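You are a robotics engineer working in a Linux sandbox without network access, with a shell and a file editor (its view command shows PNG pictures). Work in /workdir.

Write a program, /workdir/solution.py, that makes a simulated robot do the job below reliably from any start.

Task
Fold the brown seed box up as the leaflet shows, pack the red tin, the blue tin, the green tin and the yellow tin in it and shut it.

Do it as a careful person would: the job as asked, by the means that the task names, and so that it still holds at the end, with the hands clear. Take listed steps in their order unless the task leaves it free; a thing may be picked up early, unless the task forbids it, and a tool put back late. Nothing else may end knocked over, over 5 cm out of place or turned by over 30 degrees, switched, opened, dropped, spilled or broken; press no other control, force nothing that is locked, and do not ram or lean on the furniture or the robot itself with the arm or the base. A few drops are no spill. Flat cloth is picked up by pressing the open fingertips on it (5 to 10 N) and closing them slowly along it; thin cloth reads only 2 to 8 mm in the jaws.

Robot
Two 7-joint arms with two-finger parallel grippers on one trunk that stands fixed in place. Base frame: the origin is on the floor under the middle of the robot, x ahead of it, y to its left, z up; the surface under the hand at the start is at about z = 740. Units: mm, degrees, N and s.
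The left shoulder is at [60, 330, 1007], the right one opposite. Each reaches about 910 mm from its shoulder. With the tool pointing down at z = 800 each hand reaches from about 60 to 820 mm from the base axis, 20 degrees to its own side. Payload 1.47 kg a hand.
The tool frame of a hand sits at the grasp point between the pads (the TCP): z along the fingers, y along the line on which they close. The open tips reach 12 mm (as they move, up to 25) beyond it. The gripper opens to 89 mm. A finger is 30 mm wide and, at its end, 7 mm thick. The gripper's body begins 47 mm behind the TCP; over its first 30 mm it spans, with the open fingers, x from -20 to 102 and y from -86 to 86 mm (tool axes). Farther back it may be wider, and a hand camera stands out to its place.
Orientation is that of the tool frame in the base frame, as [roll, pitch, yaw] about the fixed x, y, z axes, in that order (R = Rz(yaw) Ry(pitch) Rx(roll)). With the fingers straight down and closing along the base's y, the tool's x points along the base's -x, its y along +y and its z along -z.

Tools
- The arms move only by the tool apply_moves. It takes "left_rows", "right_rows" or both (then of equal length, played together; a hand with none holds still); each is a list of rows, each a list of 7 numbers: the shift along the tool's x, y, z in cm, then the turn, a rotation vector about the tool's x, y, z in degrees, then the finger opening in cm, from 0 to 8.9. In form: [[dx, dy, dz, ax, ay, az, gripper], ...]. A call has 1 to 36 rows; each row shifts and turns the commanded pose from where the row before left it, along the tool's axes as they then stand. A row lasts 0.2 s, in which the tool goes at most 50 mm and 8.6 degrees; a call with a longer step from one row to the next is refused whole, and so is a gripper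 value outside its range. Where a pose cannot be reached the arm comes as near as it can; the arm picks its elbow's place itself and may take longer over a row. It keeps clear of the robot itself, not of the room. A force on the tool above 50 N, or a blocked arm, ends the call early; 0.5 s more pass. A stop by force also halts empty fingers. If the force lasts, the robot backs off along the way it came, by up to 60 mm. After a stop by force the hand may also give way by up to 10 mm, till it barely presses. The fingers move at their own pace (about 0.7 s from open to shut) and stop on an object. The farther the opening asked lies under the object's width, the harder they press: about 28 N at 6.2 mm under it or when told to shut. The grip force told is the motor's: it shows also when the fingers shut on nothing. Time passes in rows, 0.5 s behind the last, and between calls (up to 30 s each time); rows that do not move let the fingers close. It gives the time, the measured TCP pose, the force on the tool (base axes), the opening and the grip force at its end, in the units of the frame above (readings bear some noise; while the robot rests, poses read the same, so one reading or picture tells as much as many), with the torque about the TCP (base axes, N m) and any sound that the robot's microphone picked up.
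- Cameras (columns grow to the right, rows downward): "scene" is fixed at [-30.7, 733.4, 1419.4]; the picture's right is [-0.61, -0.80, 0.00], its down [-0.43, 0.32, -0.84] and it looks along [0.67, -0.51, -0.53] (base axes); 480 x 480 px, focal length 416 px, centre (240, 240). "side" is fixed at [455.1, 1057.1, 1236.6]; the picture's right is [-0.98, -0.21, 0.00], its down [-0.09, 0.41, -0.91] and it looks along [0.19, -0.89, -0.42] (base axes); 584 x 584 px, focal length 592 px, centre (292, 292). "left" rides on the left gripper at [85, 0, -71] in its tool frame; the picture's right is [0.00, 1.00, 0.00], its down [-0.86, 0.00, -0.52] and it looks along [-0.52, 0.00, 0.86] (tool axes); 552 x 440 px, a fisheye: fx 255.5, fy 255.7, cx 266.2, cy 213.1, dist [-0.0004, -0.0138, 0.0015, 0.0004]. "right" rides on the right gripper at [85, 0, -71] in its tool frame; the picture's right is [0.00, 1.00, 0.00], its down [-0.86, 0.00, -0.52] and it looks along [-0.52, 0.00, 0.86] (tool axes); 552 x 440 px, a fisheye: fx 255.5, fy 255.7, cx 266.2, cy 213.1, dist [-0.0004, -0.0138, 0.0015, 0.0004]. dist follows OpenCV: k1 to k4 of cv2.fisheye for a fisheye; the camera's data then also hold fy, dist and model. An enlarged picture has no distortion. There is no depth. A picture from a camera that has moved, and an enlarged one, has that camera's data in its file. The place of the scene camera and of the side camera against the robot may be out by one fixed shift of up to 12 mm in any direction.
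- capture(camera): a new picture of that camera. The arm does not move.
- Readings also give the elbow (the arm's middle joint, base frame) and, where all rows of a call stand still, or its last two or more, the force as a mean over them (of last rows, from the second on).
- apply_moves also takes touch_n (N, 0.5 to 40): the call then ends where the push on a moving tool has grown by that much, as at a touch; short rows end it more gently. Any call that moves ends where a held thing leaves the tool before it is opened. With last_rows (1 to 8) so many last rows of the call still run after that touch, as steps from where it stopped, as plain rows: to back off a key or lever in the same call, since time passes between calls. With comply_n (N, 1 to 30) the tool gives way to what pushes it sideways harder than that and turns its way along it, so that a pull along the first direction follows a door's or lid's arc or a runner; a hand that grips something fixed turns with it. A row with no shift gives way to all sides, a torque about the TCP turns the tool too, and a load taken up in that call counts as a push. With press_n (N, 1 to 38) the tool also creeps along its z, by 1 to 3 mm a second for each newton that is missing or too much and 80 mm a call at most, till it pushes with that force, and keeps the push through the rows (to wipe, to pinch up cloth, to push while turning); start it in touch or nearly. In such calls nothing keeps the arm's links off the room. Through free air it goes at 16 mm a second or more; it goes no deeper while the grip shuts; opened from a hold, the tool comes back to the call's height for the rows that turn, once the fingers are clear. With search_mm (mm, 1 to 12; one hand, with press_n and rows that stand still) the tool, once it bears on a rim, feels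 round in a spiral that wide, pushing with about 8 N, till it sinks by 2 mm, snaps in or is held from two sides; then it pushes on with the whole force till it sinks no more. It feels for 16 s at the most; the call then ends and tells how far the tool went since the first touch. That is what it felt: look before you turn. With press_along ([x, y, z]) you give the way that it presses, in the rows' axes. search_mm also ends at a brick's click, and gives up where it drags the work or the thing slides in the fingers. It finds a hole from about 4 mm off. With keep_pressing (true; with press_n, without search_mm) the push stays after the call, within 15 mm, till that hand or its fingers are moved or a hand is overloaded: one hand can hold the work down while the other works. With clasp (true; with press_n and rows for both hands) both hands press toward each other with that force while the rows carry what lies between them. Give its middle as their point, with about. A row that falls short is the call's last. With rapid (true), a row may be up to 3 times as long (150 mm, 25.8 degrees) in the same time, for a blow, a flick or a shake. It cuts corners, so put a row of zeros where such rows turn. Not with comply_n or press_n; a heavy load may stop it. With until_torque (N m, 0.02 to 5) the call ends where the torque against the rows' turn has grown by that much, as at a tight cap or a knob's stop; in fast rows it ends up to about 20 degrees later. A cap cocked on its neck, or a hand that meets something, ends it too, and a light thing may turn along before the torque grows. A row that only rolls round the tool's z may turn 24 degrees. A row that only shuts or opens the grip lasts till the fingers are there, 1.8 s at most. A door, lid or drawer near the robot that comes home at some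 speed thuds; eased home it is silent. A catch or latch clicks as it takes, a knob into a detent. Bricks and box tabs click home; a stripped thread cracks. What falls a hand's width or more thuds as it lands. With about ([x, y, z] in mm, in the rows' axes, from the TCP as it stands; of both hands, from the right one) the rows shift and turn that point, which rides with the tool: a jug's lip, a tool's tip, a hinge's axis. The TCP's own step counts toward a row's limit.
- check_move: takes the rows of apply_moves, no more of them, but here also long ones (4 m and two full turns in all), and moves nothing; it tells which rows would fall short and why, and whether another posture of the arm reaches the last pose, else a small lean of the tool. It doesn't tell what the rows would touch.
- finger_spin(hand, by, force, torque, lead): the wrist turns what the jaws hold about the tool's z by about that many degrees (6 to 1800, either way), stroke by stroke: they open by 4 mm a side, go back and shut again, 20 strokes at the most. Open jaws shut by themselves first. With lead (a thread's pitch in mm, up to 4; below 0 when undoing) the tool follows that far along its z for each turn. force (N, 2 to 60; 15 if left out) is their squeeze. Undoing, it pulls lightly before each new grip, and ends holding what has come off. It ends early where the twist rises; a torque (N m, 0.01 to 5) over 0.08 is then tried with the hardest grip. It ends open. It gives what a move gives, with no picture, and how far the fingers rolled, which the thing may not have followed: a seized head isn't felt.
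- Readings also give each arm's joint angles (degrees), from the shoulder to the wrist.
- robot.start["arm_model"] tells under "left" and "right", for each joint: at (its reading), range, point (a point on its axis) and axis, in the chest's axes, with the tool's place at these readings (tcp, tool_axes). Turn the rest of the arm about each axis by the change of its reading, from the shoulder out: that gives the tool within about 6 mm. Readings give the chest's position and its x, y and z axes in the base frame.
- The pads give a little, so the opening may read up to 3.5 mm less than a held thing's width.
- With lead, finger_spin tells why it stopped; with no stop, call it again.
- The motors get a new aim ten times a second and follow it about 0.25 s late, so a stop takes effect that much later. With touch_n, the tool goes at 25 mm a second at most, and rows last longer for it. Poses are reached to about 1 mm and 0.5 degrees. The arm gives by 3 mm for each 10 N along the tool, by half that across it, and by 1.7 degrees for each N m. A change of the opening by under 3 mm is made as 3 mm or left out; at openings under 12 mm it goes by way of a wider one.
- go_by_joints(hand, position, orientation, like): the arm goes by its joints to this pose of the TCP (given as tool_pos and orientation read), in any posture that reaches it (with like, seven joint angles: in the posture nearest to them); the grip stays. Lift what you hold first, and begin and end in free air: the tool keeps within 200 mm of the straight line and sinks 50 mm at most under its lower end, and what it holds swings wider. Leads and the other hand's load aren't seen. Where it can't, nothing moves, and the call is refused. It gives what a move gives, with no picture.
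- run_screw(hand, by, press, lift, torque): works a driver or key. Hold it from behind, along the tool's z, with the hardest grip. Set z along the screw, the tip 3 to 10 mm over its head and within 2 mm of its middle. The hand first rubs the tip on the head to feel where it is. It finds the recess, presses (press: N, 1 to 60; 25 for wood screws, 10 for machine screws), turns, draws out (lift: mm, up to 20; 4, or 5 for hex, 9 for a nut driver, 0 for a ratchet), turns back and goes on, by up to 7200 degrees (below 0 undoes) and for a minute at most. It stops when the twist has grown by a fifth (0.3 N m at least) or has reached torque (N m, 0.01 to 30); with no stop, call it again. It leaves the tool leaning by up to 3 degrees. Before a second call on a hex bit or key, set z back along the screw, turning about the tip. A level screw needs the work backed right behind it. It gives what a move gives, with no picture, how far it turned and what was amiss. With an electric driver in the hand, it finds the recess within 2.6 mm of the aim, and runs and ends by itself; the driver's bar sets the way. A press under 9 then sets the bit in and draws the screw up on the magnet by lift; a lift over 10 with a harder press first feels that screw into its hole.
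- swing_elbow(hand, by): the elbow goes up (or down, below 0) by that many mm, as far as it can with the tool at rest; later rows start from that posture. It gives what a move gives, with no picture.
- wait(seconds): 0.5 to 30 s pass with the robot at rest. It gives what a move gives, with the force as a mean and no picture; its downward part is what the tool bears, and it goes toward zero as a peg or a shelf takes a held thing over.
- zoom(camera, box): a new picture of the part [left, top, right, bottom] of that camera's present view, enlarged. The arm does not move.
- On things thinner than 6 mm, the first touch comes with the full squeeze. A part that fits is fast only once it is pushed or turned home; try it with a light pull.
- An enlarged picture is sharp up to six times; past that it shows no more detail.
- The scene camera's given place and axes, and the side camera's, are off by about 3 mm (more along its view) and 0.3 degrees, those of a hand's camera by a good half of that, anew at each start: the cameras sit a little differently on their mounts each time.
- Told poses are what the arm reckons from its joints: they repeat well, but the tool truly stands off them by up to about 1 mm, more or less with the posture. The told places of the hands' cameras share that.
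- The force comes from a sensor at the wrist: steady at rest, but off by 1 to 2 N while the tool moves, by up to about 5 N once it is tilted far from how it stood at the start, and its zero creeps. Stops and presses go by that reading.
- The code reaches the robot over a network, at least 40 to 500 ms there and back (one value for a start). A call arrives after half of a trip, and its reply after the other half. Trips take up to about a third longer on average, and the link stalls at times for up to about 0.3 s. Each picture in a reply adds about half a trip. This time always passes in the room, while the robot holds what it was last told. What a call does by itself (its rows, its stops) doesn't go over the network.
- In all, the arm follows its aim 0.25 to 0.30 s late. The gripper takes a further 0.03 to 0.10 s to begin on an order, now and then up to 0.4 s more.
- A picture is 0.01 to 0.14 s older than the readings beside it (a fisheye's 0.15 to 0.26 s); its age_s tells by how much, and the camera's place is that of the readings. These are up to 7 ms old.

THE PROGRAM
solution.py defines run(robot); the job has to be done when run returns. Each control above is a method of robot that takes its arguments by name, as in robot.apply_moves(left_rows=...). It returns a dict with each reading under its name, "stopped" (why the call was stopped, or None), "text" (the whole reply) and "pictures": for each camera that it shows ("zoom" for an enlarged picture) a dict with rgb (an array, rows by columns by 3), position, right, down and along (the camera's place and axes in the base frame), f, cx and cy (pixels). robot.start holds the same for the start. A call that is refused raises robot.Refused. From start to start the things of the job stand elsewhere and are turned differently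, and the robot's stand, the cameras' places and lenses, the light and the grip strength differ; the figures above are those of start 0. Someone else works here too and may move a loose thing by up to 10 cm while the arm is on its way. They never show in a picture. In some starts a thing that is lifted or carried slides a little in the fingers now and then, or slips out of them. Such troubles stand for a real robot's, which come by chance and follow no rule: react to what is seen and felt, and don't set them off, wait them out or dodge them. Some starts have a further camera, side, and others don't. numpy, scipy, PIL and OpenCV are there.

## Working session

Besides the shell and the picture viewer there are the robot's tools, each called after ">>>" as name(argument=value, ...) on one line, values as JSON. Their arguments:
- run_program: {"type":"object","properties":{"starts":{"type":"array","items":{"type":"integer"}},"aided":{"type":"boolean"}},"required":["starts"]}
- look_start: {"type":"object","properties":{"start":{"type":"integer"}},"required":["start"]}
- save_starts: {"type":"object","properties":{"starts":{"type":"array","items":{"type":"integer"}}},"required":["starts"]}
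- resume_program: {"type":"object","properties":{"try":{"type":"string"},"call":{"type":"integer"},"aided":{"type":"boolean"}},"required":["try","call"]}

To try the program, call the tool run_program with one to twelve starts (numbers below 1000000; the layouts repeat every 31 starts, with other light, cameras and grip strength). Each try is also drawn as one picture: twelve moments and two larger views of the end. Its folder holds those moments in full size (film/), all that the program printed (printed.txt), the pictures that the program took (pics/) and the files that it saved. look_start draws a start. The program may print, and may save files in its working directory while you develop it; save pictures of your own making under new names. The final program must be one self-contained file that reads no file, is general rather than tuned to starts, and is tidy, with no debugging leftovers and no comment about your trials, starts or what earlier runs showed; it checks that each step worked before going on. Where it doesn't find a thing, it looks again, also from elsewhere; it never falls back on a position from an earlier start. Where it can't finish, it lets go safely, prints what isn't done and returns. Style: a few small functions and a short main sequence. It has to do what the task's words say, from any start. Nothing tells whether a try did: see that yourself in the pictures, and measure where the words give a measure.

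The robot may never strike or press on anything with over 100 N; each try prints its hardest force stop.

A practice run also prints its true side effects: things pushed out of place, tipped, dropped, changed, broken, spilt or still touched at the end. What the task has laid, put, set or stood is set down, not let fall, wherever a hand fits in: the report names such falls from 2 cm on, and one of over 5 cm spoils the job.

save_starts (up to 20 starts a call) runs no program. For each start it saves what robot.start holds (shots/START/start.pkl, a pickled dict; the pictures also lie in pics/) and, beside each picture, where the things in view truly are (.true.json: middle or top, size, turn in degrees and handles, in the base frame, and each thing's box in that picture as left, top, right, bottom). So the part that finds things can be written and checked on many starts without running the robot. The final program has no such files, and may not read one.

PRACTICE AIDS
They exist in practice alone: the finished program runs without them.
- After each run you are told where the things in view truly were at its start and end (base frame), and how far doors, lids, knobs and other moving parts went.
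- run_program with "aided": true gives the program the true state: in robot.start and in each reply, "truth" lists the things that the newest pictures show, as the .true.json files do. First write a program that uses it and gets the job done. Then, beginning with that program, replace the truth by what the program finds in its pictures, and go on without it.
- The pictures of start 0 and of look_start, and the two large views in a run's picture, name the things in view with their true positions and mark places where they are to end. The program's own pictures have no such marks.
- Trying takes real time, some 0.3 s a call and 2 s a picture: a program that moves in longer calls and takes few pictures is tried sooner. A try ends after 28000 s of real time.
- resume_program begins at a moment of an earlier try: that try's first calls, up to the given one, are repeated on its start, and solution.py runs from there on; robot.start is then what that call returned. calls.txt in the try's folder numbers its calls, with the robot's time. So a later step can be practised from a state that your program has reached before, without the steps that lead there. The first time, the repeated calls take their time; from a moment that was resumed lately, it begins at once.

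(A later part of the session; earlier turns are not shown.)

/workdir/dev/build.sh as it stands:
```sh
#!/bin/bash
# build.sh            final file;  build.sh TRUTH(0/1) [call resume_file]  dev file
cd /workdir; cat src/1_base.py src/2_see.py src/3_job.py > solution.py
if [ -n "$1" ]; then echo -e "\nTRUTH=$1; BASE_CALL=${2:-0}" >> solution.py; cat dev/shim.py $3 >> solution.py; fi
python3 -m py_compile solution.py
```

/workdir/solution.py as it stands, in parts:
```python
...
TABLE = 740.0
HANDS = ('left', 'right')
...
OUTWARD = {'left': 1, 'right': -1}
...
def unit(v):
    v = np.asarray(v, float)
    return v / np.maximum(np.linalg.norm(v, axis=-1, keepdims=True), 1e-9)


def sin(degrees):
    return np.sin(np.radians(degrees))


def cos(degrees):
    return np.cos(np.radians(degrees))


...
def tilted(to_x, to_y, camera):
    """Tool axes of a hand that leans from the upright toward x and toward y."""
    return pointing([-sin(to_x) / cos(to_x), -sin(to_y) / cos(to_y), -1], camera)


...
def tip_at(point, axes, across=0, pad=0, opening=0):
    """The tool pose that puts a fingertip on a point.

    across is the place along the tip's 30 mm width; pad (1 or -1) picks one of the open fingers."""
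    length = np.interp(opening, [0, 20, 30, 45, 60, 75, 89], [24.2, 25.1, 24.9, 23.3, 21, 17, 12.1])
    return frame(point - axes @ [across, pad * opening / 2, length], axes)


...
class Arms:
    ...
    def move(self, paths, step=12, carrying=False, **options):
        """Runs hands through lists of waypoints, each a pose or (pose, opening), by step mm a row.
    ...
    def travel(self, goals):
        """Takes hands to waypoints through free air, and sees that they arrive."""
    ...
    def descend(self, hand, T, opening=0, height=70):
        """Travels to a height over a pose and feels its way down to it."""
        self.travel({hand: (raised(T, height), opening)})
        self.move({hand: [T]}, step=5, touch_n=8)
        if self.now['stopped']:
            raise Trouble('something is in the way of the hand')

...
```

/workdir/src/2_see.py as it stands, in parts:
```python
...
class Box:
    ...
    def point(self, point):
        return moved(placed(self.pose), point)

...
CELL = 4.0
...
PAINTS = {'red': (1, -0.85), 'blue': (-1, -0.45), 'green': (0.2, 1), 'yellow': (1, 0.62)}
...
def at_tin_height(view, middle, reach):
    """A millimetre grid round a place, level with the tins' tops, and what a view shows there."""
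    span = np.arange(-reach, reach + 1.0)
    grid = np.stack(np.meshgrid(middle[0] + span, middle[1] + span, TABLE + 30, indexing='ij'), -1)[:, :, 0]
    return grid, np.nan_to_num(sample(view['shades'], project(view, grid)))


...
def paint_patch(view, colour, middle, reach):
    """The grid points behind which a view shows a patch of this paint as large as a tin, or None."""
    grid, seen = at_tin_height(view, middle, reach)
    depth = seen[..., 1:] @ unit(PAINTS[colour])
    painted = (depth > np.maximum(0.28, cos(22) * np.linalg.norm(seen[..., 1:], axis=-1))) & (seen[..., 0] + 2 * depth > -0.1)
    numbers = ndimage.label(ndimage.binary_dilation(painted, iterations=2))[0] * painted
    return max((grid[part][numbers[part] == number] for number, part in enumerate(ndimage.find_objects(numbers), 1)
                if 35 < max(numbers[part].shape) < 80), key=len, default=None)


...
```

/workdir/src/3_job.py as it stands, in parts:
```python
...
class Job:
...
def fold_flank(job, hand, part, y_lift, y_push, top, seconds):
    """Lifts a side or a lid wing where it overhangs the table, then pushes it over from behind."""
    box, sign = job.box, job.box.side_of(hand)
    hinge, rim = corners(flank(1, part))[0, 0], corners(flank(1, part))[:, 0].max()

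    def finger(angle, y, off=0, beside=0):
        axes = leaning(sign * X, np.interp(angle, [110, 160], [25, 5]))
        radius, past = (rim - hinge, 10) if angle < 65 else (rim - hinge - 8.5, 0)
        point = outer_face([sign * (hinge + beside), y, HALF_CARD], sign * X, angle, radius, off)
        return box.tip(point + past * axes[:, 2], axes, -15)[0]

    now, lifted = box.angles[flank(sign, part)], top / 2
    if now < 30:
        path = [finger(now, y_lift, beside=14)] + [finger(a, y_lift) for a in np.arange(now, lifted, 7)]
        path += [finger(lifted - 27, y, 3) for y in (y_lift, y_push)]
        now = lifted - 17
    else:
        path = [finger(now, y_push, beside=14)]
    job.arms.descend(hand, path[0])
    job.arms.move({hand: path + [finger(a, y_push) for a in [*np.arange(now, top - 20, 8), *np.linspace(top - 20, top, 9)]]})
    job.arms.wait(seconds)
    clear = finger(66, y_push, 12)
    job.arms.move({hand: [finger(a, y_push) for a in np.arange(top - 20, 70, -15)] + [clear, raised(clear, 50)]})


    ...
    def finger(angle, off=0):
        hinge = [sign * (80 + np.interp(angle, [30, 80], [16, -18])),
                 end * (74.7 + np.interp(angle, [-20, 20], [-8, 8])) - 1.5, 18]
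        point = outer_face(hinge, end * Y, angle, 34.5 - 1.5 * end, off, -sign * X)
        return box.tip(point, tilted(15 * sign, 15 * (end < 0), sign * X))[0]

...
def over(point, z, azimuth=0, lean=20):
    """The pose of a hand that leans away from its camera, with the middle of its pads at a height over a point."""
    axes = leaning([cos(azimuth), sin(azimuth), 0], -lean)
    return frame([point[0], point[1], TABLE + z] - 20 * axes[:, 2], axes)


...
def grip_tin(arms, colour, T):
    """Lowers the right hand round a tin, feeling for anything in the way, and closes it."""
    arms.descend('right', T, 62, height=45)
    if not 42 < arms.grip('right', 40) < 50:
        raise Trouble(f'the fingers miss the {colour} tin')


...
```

```bash
cd /workdir && sed -n 401,803p src/3_job.py
```

```text
    arms.clicks = 0
    arms.move({hand: [astride(a) for a in range(30, 103, 8) if a > inner for _ in range(2)]}, step=5)


def lock_front_wall(job, hand):
    """Folds the front wall up, its top over and the inner wall down, and presses till both tabs have clicked home."""
    arms, box = job.arms, job.box
    for force in (19, 24, 29, 34):
        raise_front_wall(job, hand)
        if not box.angles['wall top']:
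            crease_wall_top(job, hand)
        if box.angles['front wall'] < 80:
            roll_inner_wall(job, hand)
        else:
            arms.descend(hand, *at_front_wall(box, 21, 12, 35, 0))
        pinch_front_wall(arms, hand)
        with holding(job, hand, [(0, -73, 62), (0, -73, 46)], tilted(0, 0, X), force, across=0):
            arms.wait(1)
        if arms.clicks >= 2:
            return
        job.watch(hand, creases=job.in_work)
    raise Trouble('the tabs do not click into their slots')


def fold_first_side(job):
    drag_to_edge(job)
    if not job.eyes.mounts:
        calibrate(job)
    with holding_base(job, 'left'):
        raise_side(job, 'right')
    job.watch(*HANDS)


def fold_second_side(job):
    drag_to_edge(job)
    with holding_base(job, 'right'):
        raise_side(job, 'left')
        turn_ears_in(job, 'left')
    job.watch(*HANDS)


def fold_front(job):
    drag_to_edge(job)
    with holding_base(job, 'left', toward=(0.6, 0.8), y=25):
        if job.box.angles['front wall'] < 30:
            turn_ears_in(job, 'right')
        lock_front_wall(job, 'right')
    job.watch(*HANDS)


def lift_lid(job, reach_in, top, let_go):
    def under(angle, off):
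        return outer_face([0, 83.5, -11], Y, angle, 149, 1.2 * off)

    lift_from_beside(job, 'right', under, reach_in, top, let_go, away=0.3)


def raise_back_wall(job):
    """Turns the tray round so that the lid overhangs the table, and lifts the back wall by the lid."""
    carry(job, station(job, job.edge + 196, 90, [(-135, y, 0) for y in range(-80, 190, 10)]))
    with holding_base(job, 'left', toward=(1, -0.3), y=-10):
        crease(job, 'right', 'back wall', 40, lambda _: lift_lid(job, 98, 92, 36), y=100)
    job.watch(*HANDS, y=100)


@contextmanager
def holding_lid(job, hand):
    """Lays the raised lid flat on the table, which tips the empty tray up for good, and pins it there."""
    sign, angles = job.box.side_of(hand), job.box.angles
    way = [outer_face([-5 * sign, 76.5, HALF_CARD], Y, angle, 103.5, -3) for angle in (*range(64, 10, -6), 0)]
    with holding(job, hand, [way[0] + [0, 15, 25]] + way, leaning(sign * X, 25)):
        if not angles['base']:
            angles['base'] = angles['back wall'] = angles['back wall'] - 4
        job.watch(OTHER[hand], y=190)
        yield
    job.arms.shift(hand, 120 * OUTWARD[hand] * Y, step=40)


def fold_wing(job, hand):
    crease(job, hand, flank(job.box.side_of(hand), 'lid wing'), 59,
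           lambda further: fold_flank(job, hand, 'lid wing', 236, 190, 122 + further, 0.5), y=190)


def fold_flap(job, hand, top):
    box, sign = job.box, job.box.side_of(hand)

    def under(angle, off):
        return outer_face([0, 270.6, -13.5], Y, angle, np.interp(angle, [0, 60], [20, 32]), off)

    def finger(point):
        return box.tip(np.add(point, [5 * sign, 269.6, 0]), leaning(sign * X, 30), 15)[0]

    def pushing(angle, off=0):
        return finger(outer_face(HALF_CARD * Z, Y, angle, 27, off))

    if box.angles['lid flap'] < 20:
        lift_from_beside(job, hand, under, 50, 80, 40)
    job.arms.travel({hand: finger((0, 42, 60))})
    job.arms.move({hand: [finger((0, y, z)) for y, z in ((42, 0), (30, 2), (24, 8), (14, 16))]
                   + [pushing(a) for a in np.linspace(90, top, 8)]}, step=10)
    job.arms.wait(10)
    job.arms.move({hand: [pushing(a) for a in range(150, 70, -15)] + [pushing(75, 10), raised(pushing(75, 10), 50)]})


def fold_first_wing(job):
    with holding_lid(job, 'right'):
        fold_wing(job, 'left')


def fold_second_wing_and_flap(job):
    with holding_lid(job, 'left'):
        fold_wing(job, 'right')
        crease(job, 'right', 'lid flap', 87, lambda further: fold_flap(job, 'right', 155 + further), y=190)


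def right_the_tray(job):
    """Lifts the lid a little, so that the tipped tray settles on its base again."""
    job.in_work = ['base']
    if job.box.angles['base'] > 15:
        lift_lid(job, 66, 26, 26)
    job.box.angles['base'] = 0
    job.watch(*HANDS, y=40, creases=['back wall'])
    if job.box.angles['back wall'] < 20:
        job.box.angles.update({'base': 35, 'back wall': 35})
        raise Trouble('the tray stays tipped')


def bring_near(job):
    """Carries the tray to where both hands reach all of it, unless it stands there."""
    x = np.clip(job.box.pose[0], job.edge + 95, max(535, job.edge + 95))
    carry(job, station(job, max(x, 510), 90, [(-100, y, 0) for y in range(-80, 81, 10)]))


# ---------------------------------------------------------------- packing and shutting

PLACES = {'red': (34, -27), 'blue': (34, 30), 'green': (-34, -27), 'yellow': (-34, 30)}


def over(point, z, azimuth=0, lean=20):
    """The pose of a hand that leans away from its camera, with the middle of its pads at a height over a point."""
    axes = leaning([cos(azimuth), sin(azimuth), 0], -lean)
    return frame([point[0], point[1], TABLE + z] - 20 * axes[:, 2], axes)


def view_from_above(job, point, z):
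    job.arms.travel({'right': (over(point, z), 68)})
    return job.eyes.view('right')


def tins_below(job, point, z, reach):
    return find_tins(view_from_above(job, point, z), point, reach)


def spot_tin(job, colour):
    """Looks over the table for a tin and ends above it; gives the tins seen from there."""
    for x, y in ((60, -320), (20, -60), (120, -460), (-60, -420), (-60, -160), (140, -220)):
        tins = tins_below(job, job.middle + [x, y, 0], 200, 300)
        for _ in range(3):
            if colour in tins:
                aimed, tins = tins[colour], tins_below(job, tins[colour], 85, 150)
                if colour in tins and np.linalg.norm(tins[colour] - aimed) < 25:
                    return tins
    raise Trouble(f'the {colour} tin is nowhere to be seen')


def grip_azimuth(job, tin, others):
    """The turn of the hand at which the fingers have room on both sides of a tin."""
    card = border_points(panel_frames(job.box.pose, job.box.angles))
    rims = [other + 24 * AROUND for other in others]
    things = np.vstack([card[(card[:, 2] > TABLE + 10) & (card[:, 2] < TABLE + 50)], *rims])[:, :2]

    def room(azimuth):
        fingers = tin[:2] + np.outer([-38, 38], [-sin(azimuth), cos(azimuth)])
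        return min(np.linalg.norm(things[:, None] - fingers, axis=-1).min(), 18) - abs(azimuth) / 100

    return max(range(-60, 120, 15), key=room)


def packed(job):
    """Looks into the tray; gives the colours of the tins that lie on their places."""
    job.arms.travel({'left': job.aside('left', 230), 'right': (over(job.box.point([0, 0, 0]), 110), 68)})
    tins = find_tins(job.look()[1], job.box.pose, 120)
    return [colour for colour, tin in tins.items() if np.linalg.norm(tin - job.box.point([*PLACES[colour], 30])) < 10]


def grip_tin(arms, colour, T):
    """Lowers the right hand round a tin, feeling for anything in the way, and closes it."""
    arms.descend('right', T, 62, height=45)
    if not 42 < arms.grip('right', 40) < 50:
        raise Trouble(f'the fingers miss the {colour} tin')


def pick_tin(job, colour):
    tins = spot_tin(job, colour)
    tin = tins.pop(colour)
    on_board = job.clearance(tin[None])[0] < 15
    grip_tin(job.arms, colour, over(tin, 21 if on_board else 18, grip_azimuth(job, tin, tins.values())))
    job.taken_from.setdefault(colour, tin)


def set_tin_down(arms, goal, height=64):
    """Carries a tin just over the wall and lowers it till it touches; where something is in the way, back again."""
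    for low in (goal, arms.aim['right']):
        above = [raised(T, TABLE + height - moved(T, 20 * Z)[2]) for T in (arms.aim['right'], low)]
        arms.move({'right': above}, step=25, carrying=True)
        arms.move({'right': [raised(low, -6)]}, step=4, touch_n=3)
        if arms.pose('right')[2, 3] < low[2, 3] + 12:
            break
    arms.grip('right', 54)
    arms.shift('right', 60 * Z)


def locate_fallen_tin(job, colour):
    """Looks for a tin by its paint along the way that it was carried, then from several sides."""
    for point in np.linspace(job.box.point([0, 0, 0]), job.taken_from[colour], 5):
        patch = paint_patch(view_from_above(job, point - 45 * X, 150), colour, point, 220)
        if patch is not None:
            near = patch.mean(axis=0)
            views = [view_from_above(job, near - [x, y, 0], 130) for x, y in ((0, 10), (40, 120), (130, 20), (90, -70))]
            sights = [(view['position'], paint_patch(view, colour, near, 70)) for view in views]
            sights = [sight for sight in sights if sight[1] is not None]
            if len(sights) > 2:
                return fit_tin(sights)
    return None


def right_fallen_tin(job, colour):
    """Takes a tin that has slipped and doesn't stand upright back to where it stood, turning its label upward."""
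    neighbours = [job.box.point([*PLACES[other], 0]) for other in job.taken_from if other != colour]
    for _ in range(3):
        middle, axis = locate_fallen_tin(job, colour) or (TABLE * Z, Z)
        tilt, toward = np.degrees([np.arccos(axis[2]), np.arctan2(axis[1], axis[0])])
        if tilt < 20 and middle[2] < TABLE + 28:
            return
        if tilt > 135:
            azimuth, lean, turned = grip_azimuth(job, middle, neighbours), -12, 70
        else:
            azimuth = (toward + 60) % 180 - 60
            lean, turned = 15, min(tilt, 42) * cos(toward - azimuth)
        grip_tin(job.arms, colour, over(middle + 6 * axis, max(middle[2] + 4 - TABLE, 19 + 7 * sin(tilt)), azimuth, lean))
        set_tin_down(job.arms, over(job.taken_from[colour], 29, 100, lean + turned), height=78)


def pack(job):
    """Packs tins until all four are seen on their places in the tray."""
    job.in_work = []
    job.unwind('right')
    for _ in range(3 * len(PLACES)):
        inside = packed(job)
        bring_near(job)
        colour = next((colour for colour in PLACES if colour not in inside), None)
        if not colour:
            return
        job.arms.travel({'left': job.aside('left', 230)})
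        if colour in job.taken_from:
            right_fallen_tin(job, colour)
        pick_tin(job, colour)
        set_tin_down(job.arms, over(job.box.point([*PLACES[colour], 0]), 18, job.box.pose[2] - 90))
    raise Trouble('the tins do not get to their places')


def lid_point(back_wall, lid, x, radius, off=0):
    """A point on the outside of the lid, for these angles of the back wall and the lid."""
    hinge = np.array([x, 76.5 + 43.1 * cos(back_wall), HALF_CARD + 43.1 * sin(back_wall)])
    return outer_face(hinge, Y, back_wall + lid, radius, off)


def behind_lid(box, back_wall, lid, off=0, x=0, radius=125):
    """The waypoint of a closed right hand that pushes the lid from behind."""
    if back_wall + lid < 90:
        point = lid_point(back_wall, lid, x, 144.5, off) - 22 * Z
    else:
        point = lid_point(back_wall, lid, x, radius, off)
    return box.tip(point + 7 * Y, tilted(-20, 0, X), -15)


def astride_wing(box, hand, lid, x, opening=33, off=0):
    """The waypoint of a hand with one finger on the lid at x and the other on the wing beside it."""
    sign, slope = box.side_of(hand), max(90 + lid, 128)
    axes = pointing([1.15 * sign * cos(slope), 0, -1], [0, cos(slope), sin(slope)])
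    pad = np.sign(axes[:, 1] @ [0, sin(slope), -cos(slope)])
    return box.tip(lid_point(90, lid, sign * x, 115, off) + axes[:, 2], axes, 14, pad, opening)


def swing_lid_over(job):
    """With the left hand on the front wall, the right one brings the lid over till the wings near the sides."""
    arms, box = job.arms, job.box
    first, lid = box.angles['back wall'] - 6, min(box.angles['lid'], 35)
    start = behind_lid(box, first, lid, 10)[0]
    arms.travel({'right': raised(start, 90)})
    arms.move({'right': [start]})
    with holding(job, 'left', [(35, -73, 85), (35, -73, 46)], tilted(20, -15, -Y), force=11, across=-8):
        arms.move({'right': [behind_lid(box, a, lid) for a in np.linspace(first, 90, 7)]
                   + [behind_lid(box, 90, a) for a in np.linspace(lid, 35, 5)[1:]]}, step=15)
        arms.move({'right': [astride_wing(box, 'right', 36, x, 0) for x in (10, 70)]
                   + [astride_wing(box, 'right', 38, 70, opening) for opening in (12, 20, 27, 33)]}, step=10)
    arms.shift('left', 125 * Y, step=40)


def guide_wings_in(job):
    arms, box = job.arms, job.box

    def both(*places, step):
        arms.move({hand: [astride_wing(box, hand, *place) for place in places] for hand in HANDS}, step)

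    arms.travel({'left': astride_wing(box, 'left', 38, 135, off=8)})
    arms.move({'left': [astride_wing(box, 'left', 38, 70, off=8)]}, step=15)
    both((38, 70), (38, 52), step=3)
    both(*[(lid, 52) for lid in (45, 52, 58, 64)], step=5)
    both((64, 70), (64, 110, 33, 30), step=8)


def tuck_flap_in(job):
    arms, box = job.arms, job.box

    def on_lid(lid, off=0):
        return behind_lid(box, 90, lid, off, -15, 110)

    def at_flap(y, z=53, x=20):
        return box.tip((x, y, z), tilted(20, -10, -Y), -15)

    arms.travel({'left': at_flap(-105, 70, 130), 'right': on_lid(62, 40)})
    arms.move({'left': [at_flap(-95)], 'right': [on_lid(62, 5)]}, step=15)
    arms.move({'right': [on_lid(70)]}, step=6)
    arms.move({'left': [at_flap(-63.5)]}, step=6)
    arms.move({'right': [on_lid(75), on_lid(80)]}, step=4)
    arms.move({'left': [at_flap(-95), at_flap(-100, 90, 150)]}, step=15)
    arms.move({'right': [on_lid(lid) for lid in (85, 88, 90, 91.5, 91.5)]}, step=4)
    arms.move({'right': [on_lid(90, 60)]}, step=15)


def shut(job):
    """Shuts the lid with its wings and its flap inside the walls, where they hold it."""
    angles = job.box.angles
    job.in_work = ['lid']
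    job.unwind('right')
    job.watch(*HANDS, y=40)
    if angles['back wall'] < 80:
        bring_near(job)
        swing_lid_over(job)
        guide_wings_in(job)
        angles.update(lid_at(90, 62))
        job.look(creases=['lid'])
    if angles['back wall'] < 80:
        raise Trouble('the wings of the lid do not go in')
    tuck_flap_in(job)
    angles.update(lid_at(90, 90))
    job.watch(*HANDS, creases=['lid'])
    if angles['back wall'] + angles['lid'] < 175:
        raise Trouble('the lid does not stay shut')


# ---------------------------------------------------------------- the job

STEPS = {
    'find the blank': survey,
    'fold one side up': fold_first_side,
    'fold the other side up and its ears in': fold_second_side,
    'fold the other ears in and the front wall up, over and down': fold_front,
    'fold the back wall up': raise_back_wall,
    'fold one wing of the lid in': fold_first_wing,
    'fold the other wing and the flap in': fold_second_wing_and_flap,
    'set the tray upright': right_the_tray,
    'pack the four tins': pack,
    'shut the lid': shut,
}


def let_go(arms):
    """Sets down what a hand holds, and draws both hands back along their fingers."""
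    for hand in sorted(HANDS, key=lambda hand: arms.force(hand)[2]):
        if arms.width(hand) > arms.jaw[hand] + 1.5:
            arms.shift(hand, -60 * Z, step=4, touch_n=3)
        if arms.width(hand) > 1:
            arms.grip(hand, min(89, arms.width(hand) + 12))
        T = arms.pose(hand)
        arms.move({hand: [T @ frame(Z * min(0, T[2, 3] - TABLE - 160))]})


def attempt(job, step):
    """Runs a step. After trouble the hands let go, look again and take it up from where it stands."""
    troubles = (Trouble, job.arms.robot.Refused)
    for again in range(5):
        try:
            if again and job.room is not None:
                for hand in HANDS:
                    job.arms.rearrange(hand, job.aside(hand))
                job.overlook(job.in_work)
            step(job)
            return True
        except troubles as trouble:
            print('Trouble:', trouble)
            with suppress(*troubles):
                let_go(job.arms)
                job.arms.travel({hand: job.aside(hand) for hand in HANDS})
    return False


def run(robot):
    job, to_do = Job(robot), list(STEPS)
    while to_do and attempt(job, STEPS[to_do[0]]):
        to_do.pop(0)
    print('Not done: ' + '; '.join(to_do) if to_do else 'The box is folded, packed and shut.')
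```

```bash
cd /workdir && cp -r src dev/src_059 && python3 - <<'E'
import re
p='src/3_job.py'; s=open(p).read()
s=s.replace("for again in range(5):","for again in range(6):")
open(p,'w').write(s)
E
dev/build.sh; python3 -m pyflakes solution.py 2>&1 | head; awk 'length>125{print FILENAME": "FNR": "length}' solution.py; grep -n "open(\|truth\|pickle\|np.load\|imwrite" solution.py; wc -l solution.py; tail -5 solution.py
python3 - <<'E'
import ast,re
src=open('/workdir/solution.py').read()
t=ast.parse(src)
names=[n.name for n in ast.walk(t) if isinstance(n,(ast.FunctionDef,ast.ClassDef))]
names+=[x.id for n in t.body if isinstance(n,ast.Assign) for tg in n.targets for x in ast.walk(tg) if isinstance(x,ast.Name)]
for n in set(names):
    if len(re.findall(r'\b'+n+r'\b',src))<2: print('unused',n)
E
```

```text
python3.13: No module named pyflakes
solution.py: 587: 126
solution.py: 796: 130
1419 solution.py
def run(robot):
    job, to_do = Job(robot), list(STEPS)
    while to_do and attempt(job, STEPS[to_do[0]]):
        to_do.pop(0)
    print('Not done: ' + '; '.join(to_do) if to_do else 'The box is folded, packed and shut.')
unused run
```

```bash
cd /workdir && sed -n '587p;796p' solution.py; awk 'length>120{print FNR": "length": "$0}' solution.py
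```

```text
    painted = (depth > np.maximum(0.28, cos(22) * np.linalg.norm(seen[..., 1:], axis=-1))) & (seen[..., 0] + 2 * depth > -0.1)
    merit = np.where(usable['left'][:, None] & usable['right'] & (apart > 110), np.minimum(apart, 220) - off_balance / 2, -np.inf)
333: 121: GROUND = np.stack(np.meshgrid(np.arange(200, 1000, CELL), np.arange(-500, 760, CELL), TABLE, indexing='ij'), -1)[:, :, 0]
587: 126:     painted = (depth > np.maximum(0.28, cos(22) * np.linalg.norm(seen[..., 1:], axis=-1))) & (seen[..., 0] + 2 * depth > -0.1)
701: 122:     job.arms.travel({hand: tip_at(job.box.point([0, 90, 140]) + 110 * OUTWARD[hand] * Y, tilted(0, 15 * OUTWARD[hand], X))
796: 130:     merit = np.where(usable['left'][:, None] & usable['right'] & (apart > 110), np.minimum(apart, 220) - off_balance / 2, -np.inf)
885: 125:     job.arms.move({hand: path + [finger(a, y_push) for a in [*np.arange(now, top - 20, 8), *np.linspace(top - 20, top, 9)]]})
1256: 122:         grip_tin(job.arms, colour, over(middle + 6 * axis, max(middle[2] + 4 - TABLE, 19 + 7 * sin(tilt)), azimuth, lean))
```

```bash
cd /workdir && python3 - <<'E'
def sub(p,a,b):
    s=open(p).read(); assert s.count(a)==1,(p,a); open(p,'w').write(s.replace(a,b))
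sub('src/2_see.py',"GROUND = np.stack(np.meshgrid(np.arange(200, 1000, CELL), np.arange(-500, 760, CELL), TABLE, indexing='ij'), -1)[:, :, 0]",
"GROUND = np.dstack(np.meshgrid(np.arange(200, 1000, CELL), np.arange(-500, 760, CELL), TABLE, indexing='ij'))")
sub('src/2_see.py',"grid = np.stack(np.meshgrid(middle[0] + span, middle[1] + span, TABLE + 30, indexing='ij'), -1)[:, :, 0]",
"grid = np.dstack(np.meshgrid(middle[0] + span, middle[1] + span, TABLE + 30, indexing='ij'))")
sub('src/2_see.py',"""    depth = seen[..., 1:] @ unit(PAINTS[colour])
    painted = (depth > np.maximum(0.28, cos(22) * np.linalg.norm(seen[..., 1:], axis=-1))) & (seen[..., 0] + 2 * depth > -0.1)
""","""    depth, tint = seen[..., 1:] @ unit(PAINTS[colour]), np.linalg.norm(seen[..., 1:], axis=-1)
    painted = (depth > np.maximum(0.28, cos(22) * tint)) & (seen[..., 0] + 2 * depth > -0.1)
""")
sub('src/3_job.py',"""    merit = np.where(usable['left'][:, None] & usable['right'] & (apart > 110), np.minimum(apart, 220) - off_balance / 2, -np.inf)
""","""    allowed = usable['left'][:, None] & usable['right'] & (apart > 110)
    merit = np.where(allowed, np.minimum(apart, 220) - off_balance / 2, -np.inf)
""")
sub('src/3_job.py',"""    job.arms.travel({hand: tip_at(job.box.point([0, 90, 140]) + 110 * OUTWARD[hand] * Y, tilted(0, 15 * OUTWARD[hand], X))
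                     for hand in HANDS})
""","""    centre = job.box.point([0, 90, 140])
    job.arms.travel({hand: tip_at(centre + 110 * OUTWARD[hand] * Y, tilted(0, 15 * OUTWARD[hand], X)) for hand in HANDS})
""")
sub('src/3_job.py',"""    job.arms.descend(hand, path[0])
    job.arms.move({hand: path + [finger(a, y_push) for a in [*np.arange(now, top - 20, 8), *np.linspace(top - 20, top, 9)]]})
""","""    path += [finger(a, y_push) for a in [*np.arange(now, top - 20, 8), *np.linspace(top - 20, top, 9)]]
    job.arms.descend(hand, path[0])
    job.arms.move({hand: path})
""")
sub('src/3_job.py',"""        grip_tin(job.arms, colour, over(middle + 6 * axis, max(middle[2] + 4 - TABLE, 19 + 7 * sin(tilt)), azimuth, lean))
""","""        height = max(middle[2] + 4 - TABLE, 19 + 7 * sin(tilt))
        grip_tin(job.arms, colour, over(middle + 6 * axis, height, azimuth, lean))
""")
import numpy as np
a=np.stack(np.meshgrid(np.arange(200, 1000, 4.), np.arange(-500, 760, 4.), 740., indexing='ij'), -1)[:, :, 0]
b=np.dstack(np.meshgrid(np.arange(200, 1000, 4.), np.arange(-500, 760, 4.), 740., indexing='ij'))
print(a.shape,b.shape,np.array_equal(a,b))
E
dev/build.sh; awk 'length>121{print FNR": "length}' solution.py; tail -3 solution.py
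```

```text
(200, 315, 3) (200, 315, 3) True
    while to_do and attempt(job, STEPS[to_do[0]]):
        to_do.pop(0)
    print('Not done: ' + '; '.join(to_do) if to_do else 'The box is folded, packed and shut.')
```

>>> run_program(starts=[141,142,143,144,146,147,148,149,150,151,152,154], aided=false)

```text
start 141: the program ran to its end; ended at 861 s after 396 calls; force stops 0; side effects: none; picture: runs/060_start141/film.png
truly, at the start (base frame, mm): brown seed box middle [579.0, 242.0, 741.0], turned -106.0 degrees; tin middle [429.0, -125.0, 758.0], turned -28.0 degrees; brown seed box inside top [580.0, 242.0, 743.0], turned -106.0 degrees; tin middle [510.0, -148.0, 758.0], turned -19.0 degrees; tin middle [452.0, -44.0, 758.0], turned -10.0 degrees; tin middle [533.0, -68.0, 758.0], turned -1.0 degrees; brown seed box right front ear middle [453.0, 171.0, 741.0], turned to -0.0 degrees (shut 90.0, open 0.0); brown seed box front wall middle [484.0, 270.0, 741.0], turned to -0.0 degrees (shut 90.0, open 0.0); brown seed box wall top middle [460.0, 277.0, 741.0], turned to -0.0 degrees (shut 90.0, open 0.0); brown seed box inner wall middle [437.0, 284.0, 741.0], turned to 0.0 degrees (shut 90.0, open 0.0); brown seed box right side middle [550.0, 143.0, 741.0], turned to 0.0 degrees (shut 90.0, open 0.0); brown seed box left front ear middle [511.0, 369.0, 741.0], turned to -0.0 degrees (shut 90.0, open 0.0); brown seed box left side middle [608.0, 341.0, 741.0], turned to 0.0 degrees (shut 90.0, open 0.0); tin board middle [481.0, -96.0, 745.0], turned -16.0 degrees; brown seed box right back ear middle [643.0, 116.0, 741.0], turned to 0.0 degrees (shut 90.0, open 0.0); brown seed box back wall middle [673.0, 214.0, 741.0], turned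 to -0.0 degrees (shut 90.0, open 0.0)
truly, at the end (base frame, mm): brown seed box middle [549.0, 179.0, 741.0], turned 92.0 degrees; tin middle [576.0, 216.0, 755.0], turned -26.0 degrees; brown seed box inside top [547.0, 179.0, 743.0], turned 92.0 degrees; tin middle [516.0, 213.0, 755.0], turned -20.0 degrees; tin middle [578.0, 147.0, 755.0], turned -11.0 degrees; tin middle [520.0, 144.0, 755.0], turned 1.0 degrees; brown seed box left lid wing middle [549.0, 101.0, 765.0], turned to 87.7 degrees (shut 90.0, open 0.0); brown seed box left side middle [552.0, 98.0, 763.0], turned to 91.4 degrees (shut 90.0, open 0.0); brown seed box right lid wing middle [544.0, 257.0, 765.0], turned to 87.7 degrees (shut 90.0, open 0.0); brown seed box right side middle [546.0, 260.0, 763.0], turned to 91.0 degrees (shut 90.0, open 0.0); brown seed box left back ear middle [480.0, 120.0, 762.0], turned to 95.7 degrees (shut 90.0, open 0.0); brown seed box right front ear middle [621.0, 236.0, 763.0], turned to 89.6 degrees (shut 90.0, open 0.0); brown seed box right back ear middle [476.0, 234.0, 762.0], turned to 95.2 degrees (shut 90.0, open 0.0); brown seed box left front ear middle [624.0, 128.0, 762.0], turned to 89.6 degrees (shut 90.0, open 0.0); brown seed box lid middle [545.0, 179.0, 781.0], turned to 91.8 degrees (shut 90.0, open 0.0); brown seed box wall top middle [623.0, 182.0, 785.0], turned to 83.3 degrees (shut 90.0, open 0.0)
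truly, parts that move: brown seed box right front ear turns from 90 (shut) to 0 (open) degrees: -0 at the start, -75.5 to 156.4 on the way, 89.6 at the end; brown seed box front wall turns from 90 (shut) to 0 (open) degrees: -0 at the start, -1.1 to 90.6 on the way, 89.4 at the end; brown seed box wall top turns from 90 (shut) to 0 (open) degrees: -0 at the start, -0 to 85 on the way, 83.3 at the end; brown seed box inner wall turns from 90 (shut) to 0 (open) degrees: 0 at the start, 0 to 109 on the way, 95.7 at the end; brown seed box right side turns from 90 (shut) to 0 (open) degrees: 0 at the start, 0 to 159.6 on the way, 91 at the end; brown seed box left front ear turns from 90 (shut) to 0 (open) degrees: -0 at the start, -72.7 to 156.4 on the way, 89.6 at the end; brown seed box left side turns from 90 (shut) to 0 (open) degrees: 0 at the start, 0 to 158.7 on the way, 91.4 at the end; brown seed box right back ear turns from 90 (shut) to 0 (open) degrees: 0 at the start, -75.4 to 165.4 on the way, 95.2 at the end
Trouble: the fingers miss the green tin
The box is folded, packed and shut.

start 142: the program ran to its end; ended at 879 s after 479 calls; force stops 0; side effects: none; picture: runs/060_start142/film.png
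truly, at the start (base frame, mm): brown seed box middle [543.0, 171.0, 741.0], turned -94.0 degrees; tin middle [543.0, -95.0, 758.0], turned -81.0 degrees; brown seed box inside top [545.0, 171.0, 743.0], turned -94.0 degrees; tin middle [573.0, -174.0, 758.0], turned -72.0 degrees; tin middle [622.0, -66.0, 758.0], turned -63.0 degrees; tin middle [651.0, -144.0, 758.0], turned -54.0 degrees; tin board middle [597.0, -120.0, 745.0], turned -69.0 degrees; brown seed box front wall middle [445.0, 179.0, 741.0], turned to -0.0 degrees (shut 90.0, open 0.0); brown seed box wall top middle [420.0, 180.0, 741.0], turned to -0.0 degrees (shut 90.0, open 0.0); brown seed box inner wall middle [396.0, 182.0, 741.0], turned to 0.0 degrees (shut 90.0, open 0.0); brown seed box right front ear middle [435.0, 76.0, 741.0], turned to -0.0 degrees (shut 90.0, open 0.0); brown seed box left front ear middle [451.0, 281.0, 741.0], turned to -0.0 degrees (shut 90.0, open 0.0); brown seed box right side middle [535.0, 68.0, 741.0], turned to 0.0 degrees (shut 90.0, open 0.0); brown seed box left side middle [551.0, 274.0, 741.0], turned to 0.0 degrees (shut 90.0, open 0.0); brown seed box right back ear middle [632.0, 61.0, 741.0], turned to 0.0 degrees (shut 90.0, open 0.0); brown seed box back wall middle [641.0, 163.0, 741.0], turned to -0.0 degrees (shut 90.0, open 0.0)
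truly, at the end (base frame, mm): brown seed box middle [545.0, 172.0, 741.0], turned 91.0 degrees; tin middle [572.0, 206.0, 755.0], turned -79.0 degrees; brown seed box inside top [544.0, 172.0, 743.0], turned 91.0 degrees; tin middle [517.0, 206.0, 755.0], turned -71.0 degrees; tin middle [575.0, 138.0, 755.0], turned -61.0 degrees; tin middle [519.0, 138.0, 755.0], turned -50.0 degrees; brown seed box left lid wing middle [545.0, 94.0, 766.0], turned to 87.8 degrees (shut 90.0, open 0.0); brown seed box left side middle [547.0, 91.0, 763.0], turned to 91.5 degrees (shut 90.0, open 0.0); brown seed box right lid wing middle [541.0, 250.0, 766.0], turned to 87.7 degrees (shut 90.0, open 0.0); brown seed box right side middle [544.0, 253.0, 763.0], turned to 90.9 degrees (shut 90.0, open 0.0); brown seed box left back ear middle [476.0, 114.0, 762.0], turned to 96.3 degrees (shut 90.0, open 0.0); brown seed box right back ear middle [472.0, 227.0, 762.0], turned to 92.5 degrees (shut 90.0, open 0.0); brown seed box right front ear middle [618.0, 228.0, 763.0], turned to 89.6 degrees (shut 90.0, open 0.0); brown seed box left front ear middle [620.0, 120.0, 762.0], turned to 89.6 degrees (shut 90.0, open 0.0); brown seed box lid middle [541.0, 172.0, 782.0], turned to 91.2 degrees (shut 90.0, open 0.0); brown seed box wall top middle [619.0, 174.0, 785.0], turned to 83.7 degrees (shut 90.0, open 0.0)
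truly, parts that move: brown seed box front wall turns from 90 (shut) to 0 (open) degrees: -0 at the start, -1 to 90.6 on the way, 89.4 at the end; brown seed box wall top turns from 90 (shut) to 0 (open) degrees: -0 at the start, -0 to 86.1 on the way, 83.7 at the end; brown seed box inner wall turns from 90 (shut) to 0 (open) degrees: 0 at the start, 0 to 109.4 on the way, 95.3 at the end; brown seed box right front ear turns from 90 (shut) to 0 (open) degrees: -0 at the start, -72.2 to 154.5 on the way, 89.6 at the end; brown seed box left front ear turns from 90 (shut) to 0 (open) degrees: -0 at the start, -73.1 to 154.9 on the way, 89.6 at the end; brown seed box right side turns from 90 (shut) to 0 (open) degrees: 0 at the start, 0 to 158.6 on the way, 90.9 at the end; brown seed box left side turns from 90 (shut) to 0 (open) degrees: 0 at the start, 0 to 158.9 on the way, 91.5 at the end; brown seed box right back ear turns from 90 (shut) to 0 (open) degrees: 0 at the start, -72.1 to 160.9 on the way, 92.5 at the end
Trouble: the hand finds nothing to press on
Trouble: stopped in row 5 (right hand): the held thing left the tool; the commanded pose is now the measured one
Trouble: a hand cannot get to where it is needed
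Trouble: the fingers miss the yellow tin
The box is folded, packed and shut.

start 143: the program ran to its end; ended at 795 s after 382 calls; force stops 0; side effects: none; picture: runs/060_start143/film.png
truly, at the start (base frame, mm): brown seed box middle [652.0, 199.0, 741.0], turned -12.0 degrees; tin middle [576.0, -93.0, 758.0], turned 173.0 degrees; brown seed box inside top [652.0, 201.0, 743.0], turned -12.0 degrees; tin middle [493.0, -100.0, 758.0], turned -178.0 degrees; tin middle [583.0, -177.0, 758.0], turned -169.0 degrees; tin middle [500.0, -184.0, 758.0], turned -160.0 degrees; brown seed box left front ear middle [530.0, 122.0, 741.0], turned to -0.0 degrees (shut 90.0, open 0.0); brown seed box left side middle [551.0, 220.0, 741.0], turned to 0.0 degrees (shut 90.0, open 0.0); tin board middle [538.0, -139.0, 745.0], turned -175.0 degrees; brown seed box front wall middle [632.0, 103.0, 741.0], turned to -0.0 degrees (shut 90.0, open 0.0); brown seed box wall top middle [627.0, 79.0, 741.0], turned to -0.0 degrees (shut 90.0, open 0.0); brown seed box inner wall middle [622.0, 55.0, 741.0], turned to 0.0 degrees (shut 90.0, open 0.0); brown seed box left back ear middle [571.0, 316.0, 741.0], turned to 0.0 degrees (shut 90.0, open 0.0); brown seed box back wall middle [672.0, 296.0, 741.0], turned to -0.0 degrees (shut 90.0, open 0.0); brown seed box left lid wing middle [600.0, 408.0, 741.0], turned to 0.0 degrees (shut 90.0, open 0.0); brown seed box right front ear middle [732.0, 80.0, 741.0], turned to -0.0 degrees (shut 90.0, open 0.0)
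truly, at the end (base frame, mm): brown seed box middle [540.0, 172.0, 741.0], turned 90.0 degrees; tin middle [567.0, 207.0, 755.0], turned 173.0 degrees; brown seed box inside top [538.0, 172.0, 743.0], turned 90.0 degrees; tin middle [510.0, 205.0, 755.0], turned -162.0 degrees; tin middle [568.0, 138.0, 755.0], turned -169.0 degrees; tin middle [510.0, 138.0, 755.0], turned -159.0 degrees; brown seed box right lid wing middle [537.0, 249.0, 767.0], turned to 87.6 degrees (shut 90.0, open 0.0); brown seed box left lid wing middle [538.0, 94.0, 767.0], turned to 87.8 degrees (shut 90.0, open 0.0); brown seed box right side middle [539.0, 253.0, 763.0], turned to 90.6 degrees (shut 90.0, open 0.0); brown seed box left side middle [540.0, 91.0, 763.0], turned to 91.5 degrees (shut 90.0, open 0.0); brown seed box left back ear middle [468.0, 114.0, 762.0], turned to 92.4 degrees (shut 90.0, open 0.0); brown seed box right back ear middle [466.0, 228.0, 763.0], turned to 90.1 degrees (shut 90.0, open 0.0); brown seed box right front ear middle [613.0, 226.0, 763.0], turned to 89.6 degrees (shut 90.0, open 0.0); brown seed box left front ear middle [614.0, 118.0, 762.0], turned to 89.6 degrees (shut 90.0, open 0.0); brown seed box lid middle [535.0, 172.0, 783.0], turned to 91.0 degrees (shut 90.0, open 0.0); brown seed box wall top middle [613.0, 172.0, 785.0], turned to 85.1 degrees (shut 90.0, open 0.0)
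truly, parts that move: brown seed box left front ear turns from 90 (shut) to 0 (open) degrees: -0 at the start, -72.9 to 155.3 on the way, 89.6 at the end; brown seed box left side turns from 90 (shut) to 0 (open) degrees: 0 at the start, 0 to 158.8 on the way, 91.5 at the end; brown seed box front wall turns from 90 (shut) to 0 (open) degrees: -0 at the start, -1 to 90.6 on the way, 89.3 at the end; brown seed box wall top turns from 90 (shut) to 0 (open) degrees: -0 at the start, -0 to 91.9 on the way, 85.1 at the end; brown seed box inner wall turns from 90 (shut) to 0 (open) degrees: 0 at the start, 0 to 108.7 on the way, 93.9 at the end; brown seed box left back ear turns from 90 (shut) to 0 (open) degrees: 0 at the start, -72.9 to 160.9 on the way, 92.4 at the end; brown seed box back wall turns from 90 (shut) to 0 (open) degrees: -0 at the start, -0.3 to 90.6 on the way, 90.6 at the end; brown seed box left lid wing turns from 90 (shut) to 0 (open) degrees: 0 at the start, 0 to 122.4 on the way, 87.8 at the end
The box is folded, packed and shut.

start 144: the program ran to its end; ended at 795 s after 375 calls; force stops 0; side effects: none; picture: runs/060_start144/film.png
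truly, at the start (base frame, mm): brown seed box middle [535.0, 92.0, 741.0], turned -130.0 degrees; tin middle [511.0, -155.0, 758.0], turned -168.0 degrees; brown seed box inside top [537.0, 91.0, 743.0], turned -130.0 degrees; tin middle [434.0, -190.0, 758.0], turned -159.0 degrees; tin middle [545.0, -232.0, 758.0], turned -150.0 degrees; tin middle [469.0, -266.0, 758.0], turned -141.0 degrees; brown seed box front wall middle [460.0, 155.0, 741.0], turned to -0.0 degrees (shut 90.0, open 0.0); brown seed box right front ear middle [392.0, 78.0, 741.0], turned to -0.0 degrees (shut 90.0, open 0.0); brown seed box wall top middle [441.0, 171.0, 741.0], turned to -0.0 degrees (shut 90.0, open 0.0); brown seed box right side middle [469.0, 13.0, 741.0], turned to 0.0 degrees (shut 90.0, open 0.0); brown seed box inner wall middle [423.0, 187.0, 741.0], turned to 0.0 degrees (shut 90.0, open 0.0); brown seed box left front ear middle [525.0, 235.0, 741.0], turned to -0.0 degrees (shut 90.0, open 0.0); brown seed box left side middle [602.0, 171.0, 741.0], turned to 0.0 degrees (shut 90.0, open 0.0); brown seed box back wall middle [611.0, 29.0, 741.0], turned to -0.0 degrees (shut 90.0, open 0.0); brown seed box right back ear middle [544.0, -50.0, 741.0], turned to 0.0 degrees (shut 90.0, open 0.0); brown seed box left back ear middle [676.0, 108.0, 741.0], turned to 0.0 degrees (shut 90.0, open 0.0)
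truly, at the end (base frame, mm): brown seed box middle [546.0, 171.0, 741.0], turned 91.0 degrees; tin middle [578.0, 205.0, 755.0], turned -167.0 degrees; brown seed box inside top [544.0, 171.0, 743.0], turned 91.0 degrees; tin middle [516.0, 206.0, 755.0], turned -158.0 degrees; tin middle [577.0, 137.0, 755.0], turned -149.0 degrees; tin middle [518.0, 137.0, 755.0], turned -140.0 degrees; brown seed box left lid wing middle [545.0, 94.0, 766.0], turned to 87.8 degrees (shut 90.0, open 0.0); brown seed box right lid wing middle [543.0, 249.0, 766.0], turned to 87.7 degrees (shut 90.0, open 0.0); brown seed box left side middle [547.0, 90.0, 763.0], turned to 91.5 degrees (shut 90.0, open 0.0); brown seed box right side middle [545.0, 252.0, 763.0], turned to 91.1 degrees (shut 90.0, open 0.0); brown seed box left back ear middle [475.0, 114.0, 762.0], turned to 92.7 degrees (shut 90.0, open 0.0); brown seed box right back ear middle [473.0, 227.0, 762.0], turned to 91.7 degrees (shut 90.0, open 0.0); brown seed box right front ear middle [619.0, 226.0, 762.0], turned to 89.6 degrees (shut 90.0, open 0.0); brown seed box left front ear middle [620.0, 118.0, 762.0], turned to 89.6 degrees (shut 90.0, open 0.0); brown seed box lid middle [541.0, 171.0, 783.0], turned to 90.8 degrees (shut 90.0, open 0.0); brown seed box wall top middle [619.0, 172.0, 785.0], turned to 85.1 degrees (shut 90.0, open 0.0)
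truly, parts that move: brown seed box front wall turns from 90 (shut) to 0 (open) degrees: -0 at the start, -1 to 90.6 on the way, 89.3 at the end; brown seed box right front ear turns from 90 (shut) to 0 (open) degrees: -0 at the start, -69.6 to 153.4 on the way, 89.6 at the end; brown seed box wall top turns from 90 (shut) to 0 (open) degrees: -0 at the start, -0 to 91.3 on the way, 85.1 at the end; brown seed box right side turns from 90 (shut) to 0 (open) degrees: 0 at the start, 0 to 157.8 on the way, 91.1 at the end; brown seed box inner wall turns from 90 (shut) to 0 (open) degrees: 0 at the start, 0 to 109.5 on the way, 93.9 at the end; brown seed box left front ear turns from 90 (shut) to 0 (open) degrees: -0 at the start, -74.3 to 156.4 on the way, 89.6 at the end; brown seed box left side turns from 90 (shut) to 0 (open) degrees: 0 at the start, 0 to 159.3 on the way, 91.5 at the end; brown seed box back wall turns from 90 (shut) to 0 (open) degrees: -0 at the start, -0 to 90.6 on the way, 90.6 at the end
The box is folded, packed and shut.

start 146: the program ran to its end; ended at 789 s after 373 calls; force stops 0; side effects: none; picture: runs/060_start146/film.png
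truly, at the start (base frame, mm): brown seed box middle [590.0, 229.0, 741.0], turned -87.0 degrees; tin middle [547.0, -204.0, 758.0], turned 32.0 degrees; brown seed box inside top [592.0, 229.0, 743.0], turned -87.0 degrees; tin middle [607.0, -145.0, 758.0], turned 41.0 degrees; tin middle [488.0, -143.0, 758.0], turned 50.0 degrees; tin middle [549.0, -85.0, 758.0], turned 59.0 degrees; brown seed box inner wall middle [443.0, 222.0, 741.0], turned to 0.0 degrees (shut 90.0, open 0.0); brown seed box right front ear middle [495.0, 122.0, 741.0], turned to -0.0 degrees (shut 90.0, open 0.0); brown seed box wall top middle [467.0, 223.0, 741.0], turned to -0.0 degrees (shut 90.0, open 0.0); brown seed box front wall middle [492.0, 225.0, 741.0], turned to -0.0 degrees (shut 90.0, open 0.0); tin board middle [548.0, -144.0, 745.0], turned 44.0 degrees; brown seed box right side middle [595.0, 126.0, 741.0], turned to 0.0 degrees (shut 90.0, open 0.0); brown seed box left front ear middle [485.0, 327.0, 741.0], turned to -0.0 degrees (shut 90.0, open 0.0); brown seed box left side middle [585.0, 332.0, 741.0], turned to 0.0 degrees (shut 90.0, open 0.0); brown seed box right back ear middle [692.0, 131.0, 741.0], turned to 0.0 degrees (shut 90.0, open 0.0); brown seed box back wall middle [688.0, 234.0, 741.0], turned to -0.0 degrees (shut 90.0, open 0.0)
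truly, at the end (base frame, mm): brown seed box middle [545.0, 172.0, 741.0], turned 91.0 degrees; tin middle [574.0, 208.0, 755.0], turned 33.0 degrees; brown seed box inside top [543.0, 172.0, 743.0], turned 91.0 degrees; tin middle [518.0, 205.0, 755.0], turned 42.0 degrees; tin middle [577.0, 138.0, 755.0], turned 51.0 degrees; tin middle [516.0, 139.0, 755.0], turned 61.0 degrees; brown seed box right lid wing middle [542.0, 250.0, 767.0], turned to 87.7 degrees (shut 90.0, open 0.0); brown seed box left lid wing middle [544.0, 94.0, 767.0], turned to 87.8 degrees (shut 90.0, open 0.0); brown seed box right side middle [544.0, 253.0, 763.0], turned to 90.8 degrees (shut 90.0, open 0.0); brown seed box left side middle [546.0, 91.0, 763.0], turned to 91.6 degrees (shut 90.0, open 0.0); brown seed box left back ear middle [474.0, 114.0, 762.0], turned to 92.6 degrees (shut 90.0, open 0.0); brown seed box right back ear middle [471.0, 228.0, 763.0], turned to 91.0 degrees (shut 90.0, open 0.0); brown seed box right front ear middle [618.0, 227.0, 763.0], turned to 89.6 degrees (shut 90.0, open 0.0); brown seed box left front ear middle [619.0, 119.0, 762.0], turned to 89.6 degrees (shut 90.0, open 0.0); brown seed box lid middle [541.0, 172.0, 783.0], turned to 90.4 degrees (shut 90.0, open 0.0); brown seed box wall top middle [619.0, 173.0, 785.0], turned to 83.5 degrees (shut 90.0, open 0.0)
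truly, parts that move: brown seed box inner wall turns from 90 (shut) to 0 (open) degrees: 0 at the start, 0 to 108.9 on the way, 95.5 at the end; brown seed box right front ear turns from 90 (shut) to 0 (open) degrees: -0 at the start, -73 to 155.4 on the way, 89.6 at the end; brown seed box wall top turns from 90 (shut) to 0 (open) degrees: -0 at the start, -0 to 87.3 on the way, 83.5 at the end; brown seed box front wall turns from 90 (shut) to 0 (open) degrees: -0 at the start, -1.1 to 90.6 on the way, 89.4 at the end; brown seed box right side turns from 90 (shut) to 0 (open) degrees: 0 at the start, 0 to 158.9 on the way, 90.8 at the end; brown seed box left front ear turns from 90 (shut) to 0 (open) degrees: -0 at the start, -74.8 to 156.8 on the way, 89.6 at the end; brown seed box left side turns from 90 (shut) to 0 (open) degrees: 0 at the start, 0 to 159.4 on the way, 91.6 at the end; brown seed box right back ear turns from 90 (shut) to 0 (open) degrees: 0 at the start, -73 to 159.5 on the way, 91 at the end
The box is folded, packed and shut.

start 147: the program ran to its end; ended at 777 s after 383 calls; force stops 0; side effects: none; picture: runs/060_start147/film.png
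truly, at the start (base frame, mm): brown seed box middle [590.0, 189.0, 741.0], turned -8.0 degrees; tin middle [597.0, -99.0, 758.0], turned -172.0 degrees; brown seed box inside top [590.0, 191.0, 743.0], turned -8.0 degrees; tin middle [518.0, -129.0, 758.0], turned -163.0 degrees; tin middle [626.0, -178.0, 758.0], turned -154.0 degrees; tin middle [547.0, -207.0, 758.0], turned -145.0 degrees; brown seed box left side middle [488.0, 204.0, 741.0], turned to 0.0 degrees (shut 90.0, open 0.0); brown seed box left front ear middle [474.0, 105.0, 741.0], turned to -0.0 degrees (shut 90.0, open 0.0); brown seed box front wall middle [576.0, 92.0, 741.0], turned to -0.0 degrees (shut 90.0, open 0.0); brown seed box left back ear middle [503.0, 301.0, 741.0], turned to 0.0 degrees (shut 90.0, open 0.0); brown seed box wall top middle [572.0, 67.0, 741.0], turned to -0.0 degrees (shut 90.0, open 0.0); brown seed box inner wall middle [568.0, 43.0, 741.0], turned to 0.0 degrees (shut 90.0, open 0.0); brown seed box back wall middle [605.0, 286.0, 741.0], turned to -0.0 degrees (shut 90.0, open 0.0); brown seed box right side middle [692.0, 174.0, 741.0], turned to 0.0 degrees (shut 90.0, open 0.0); brown seed box right front ear middle [677.0, 75.0, 741.0], turned to -0.0 degrees (shut 90.0, open 0.0); brown seed box left lid wing middle [527.0, 395.0, 741.0], turned to 0.0 degrees (shut 90.0, open 0.0)
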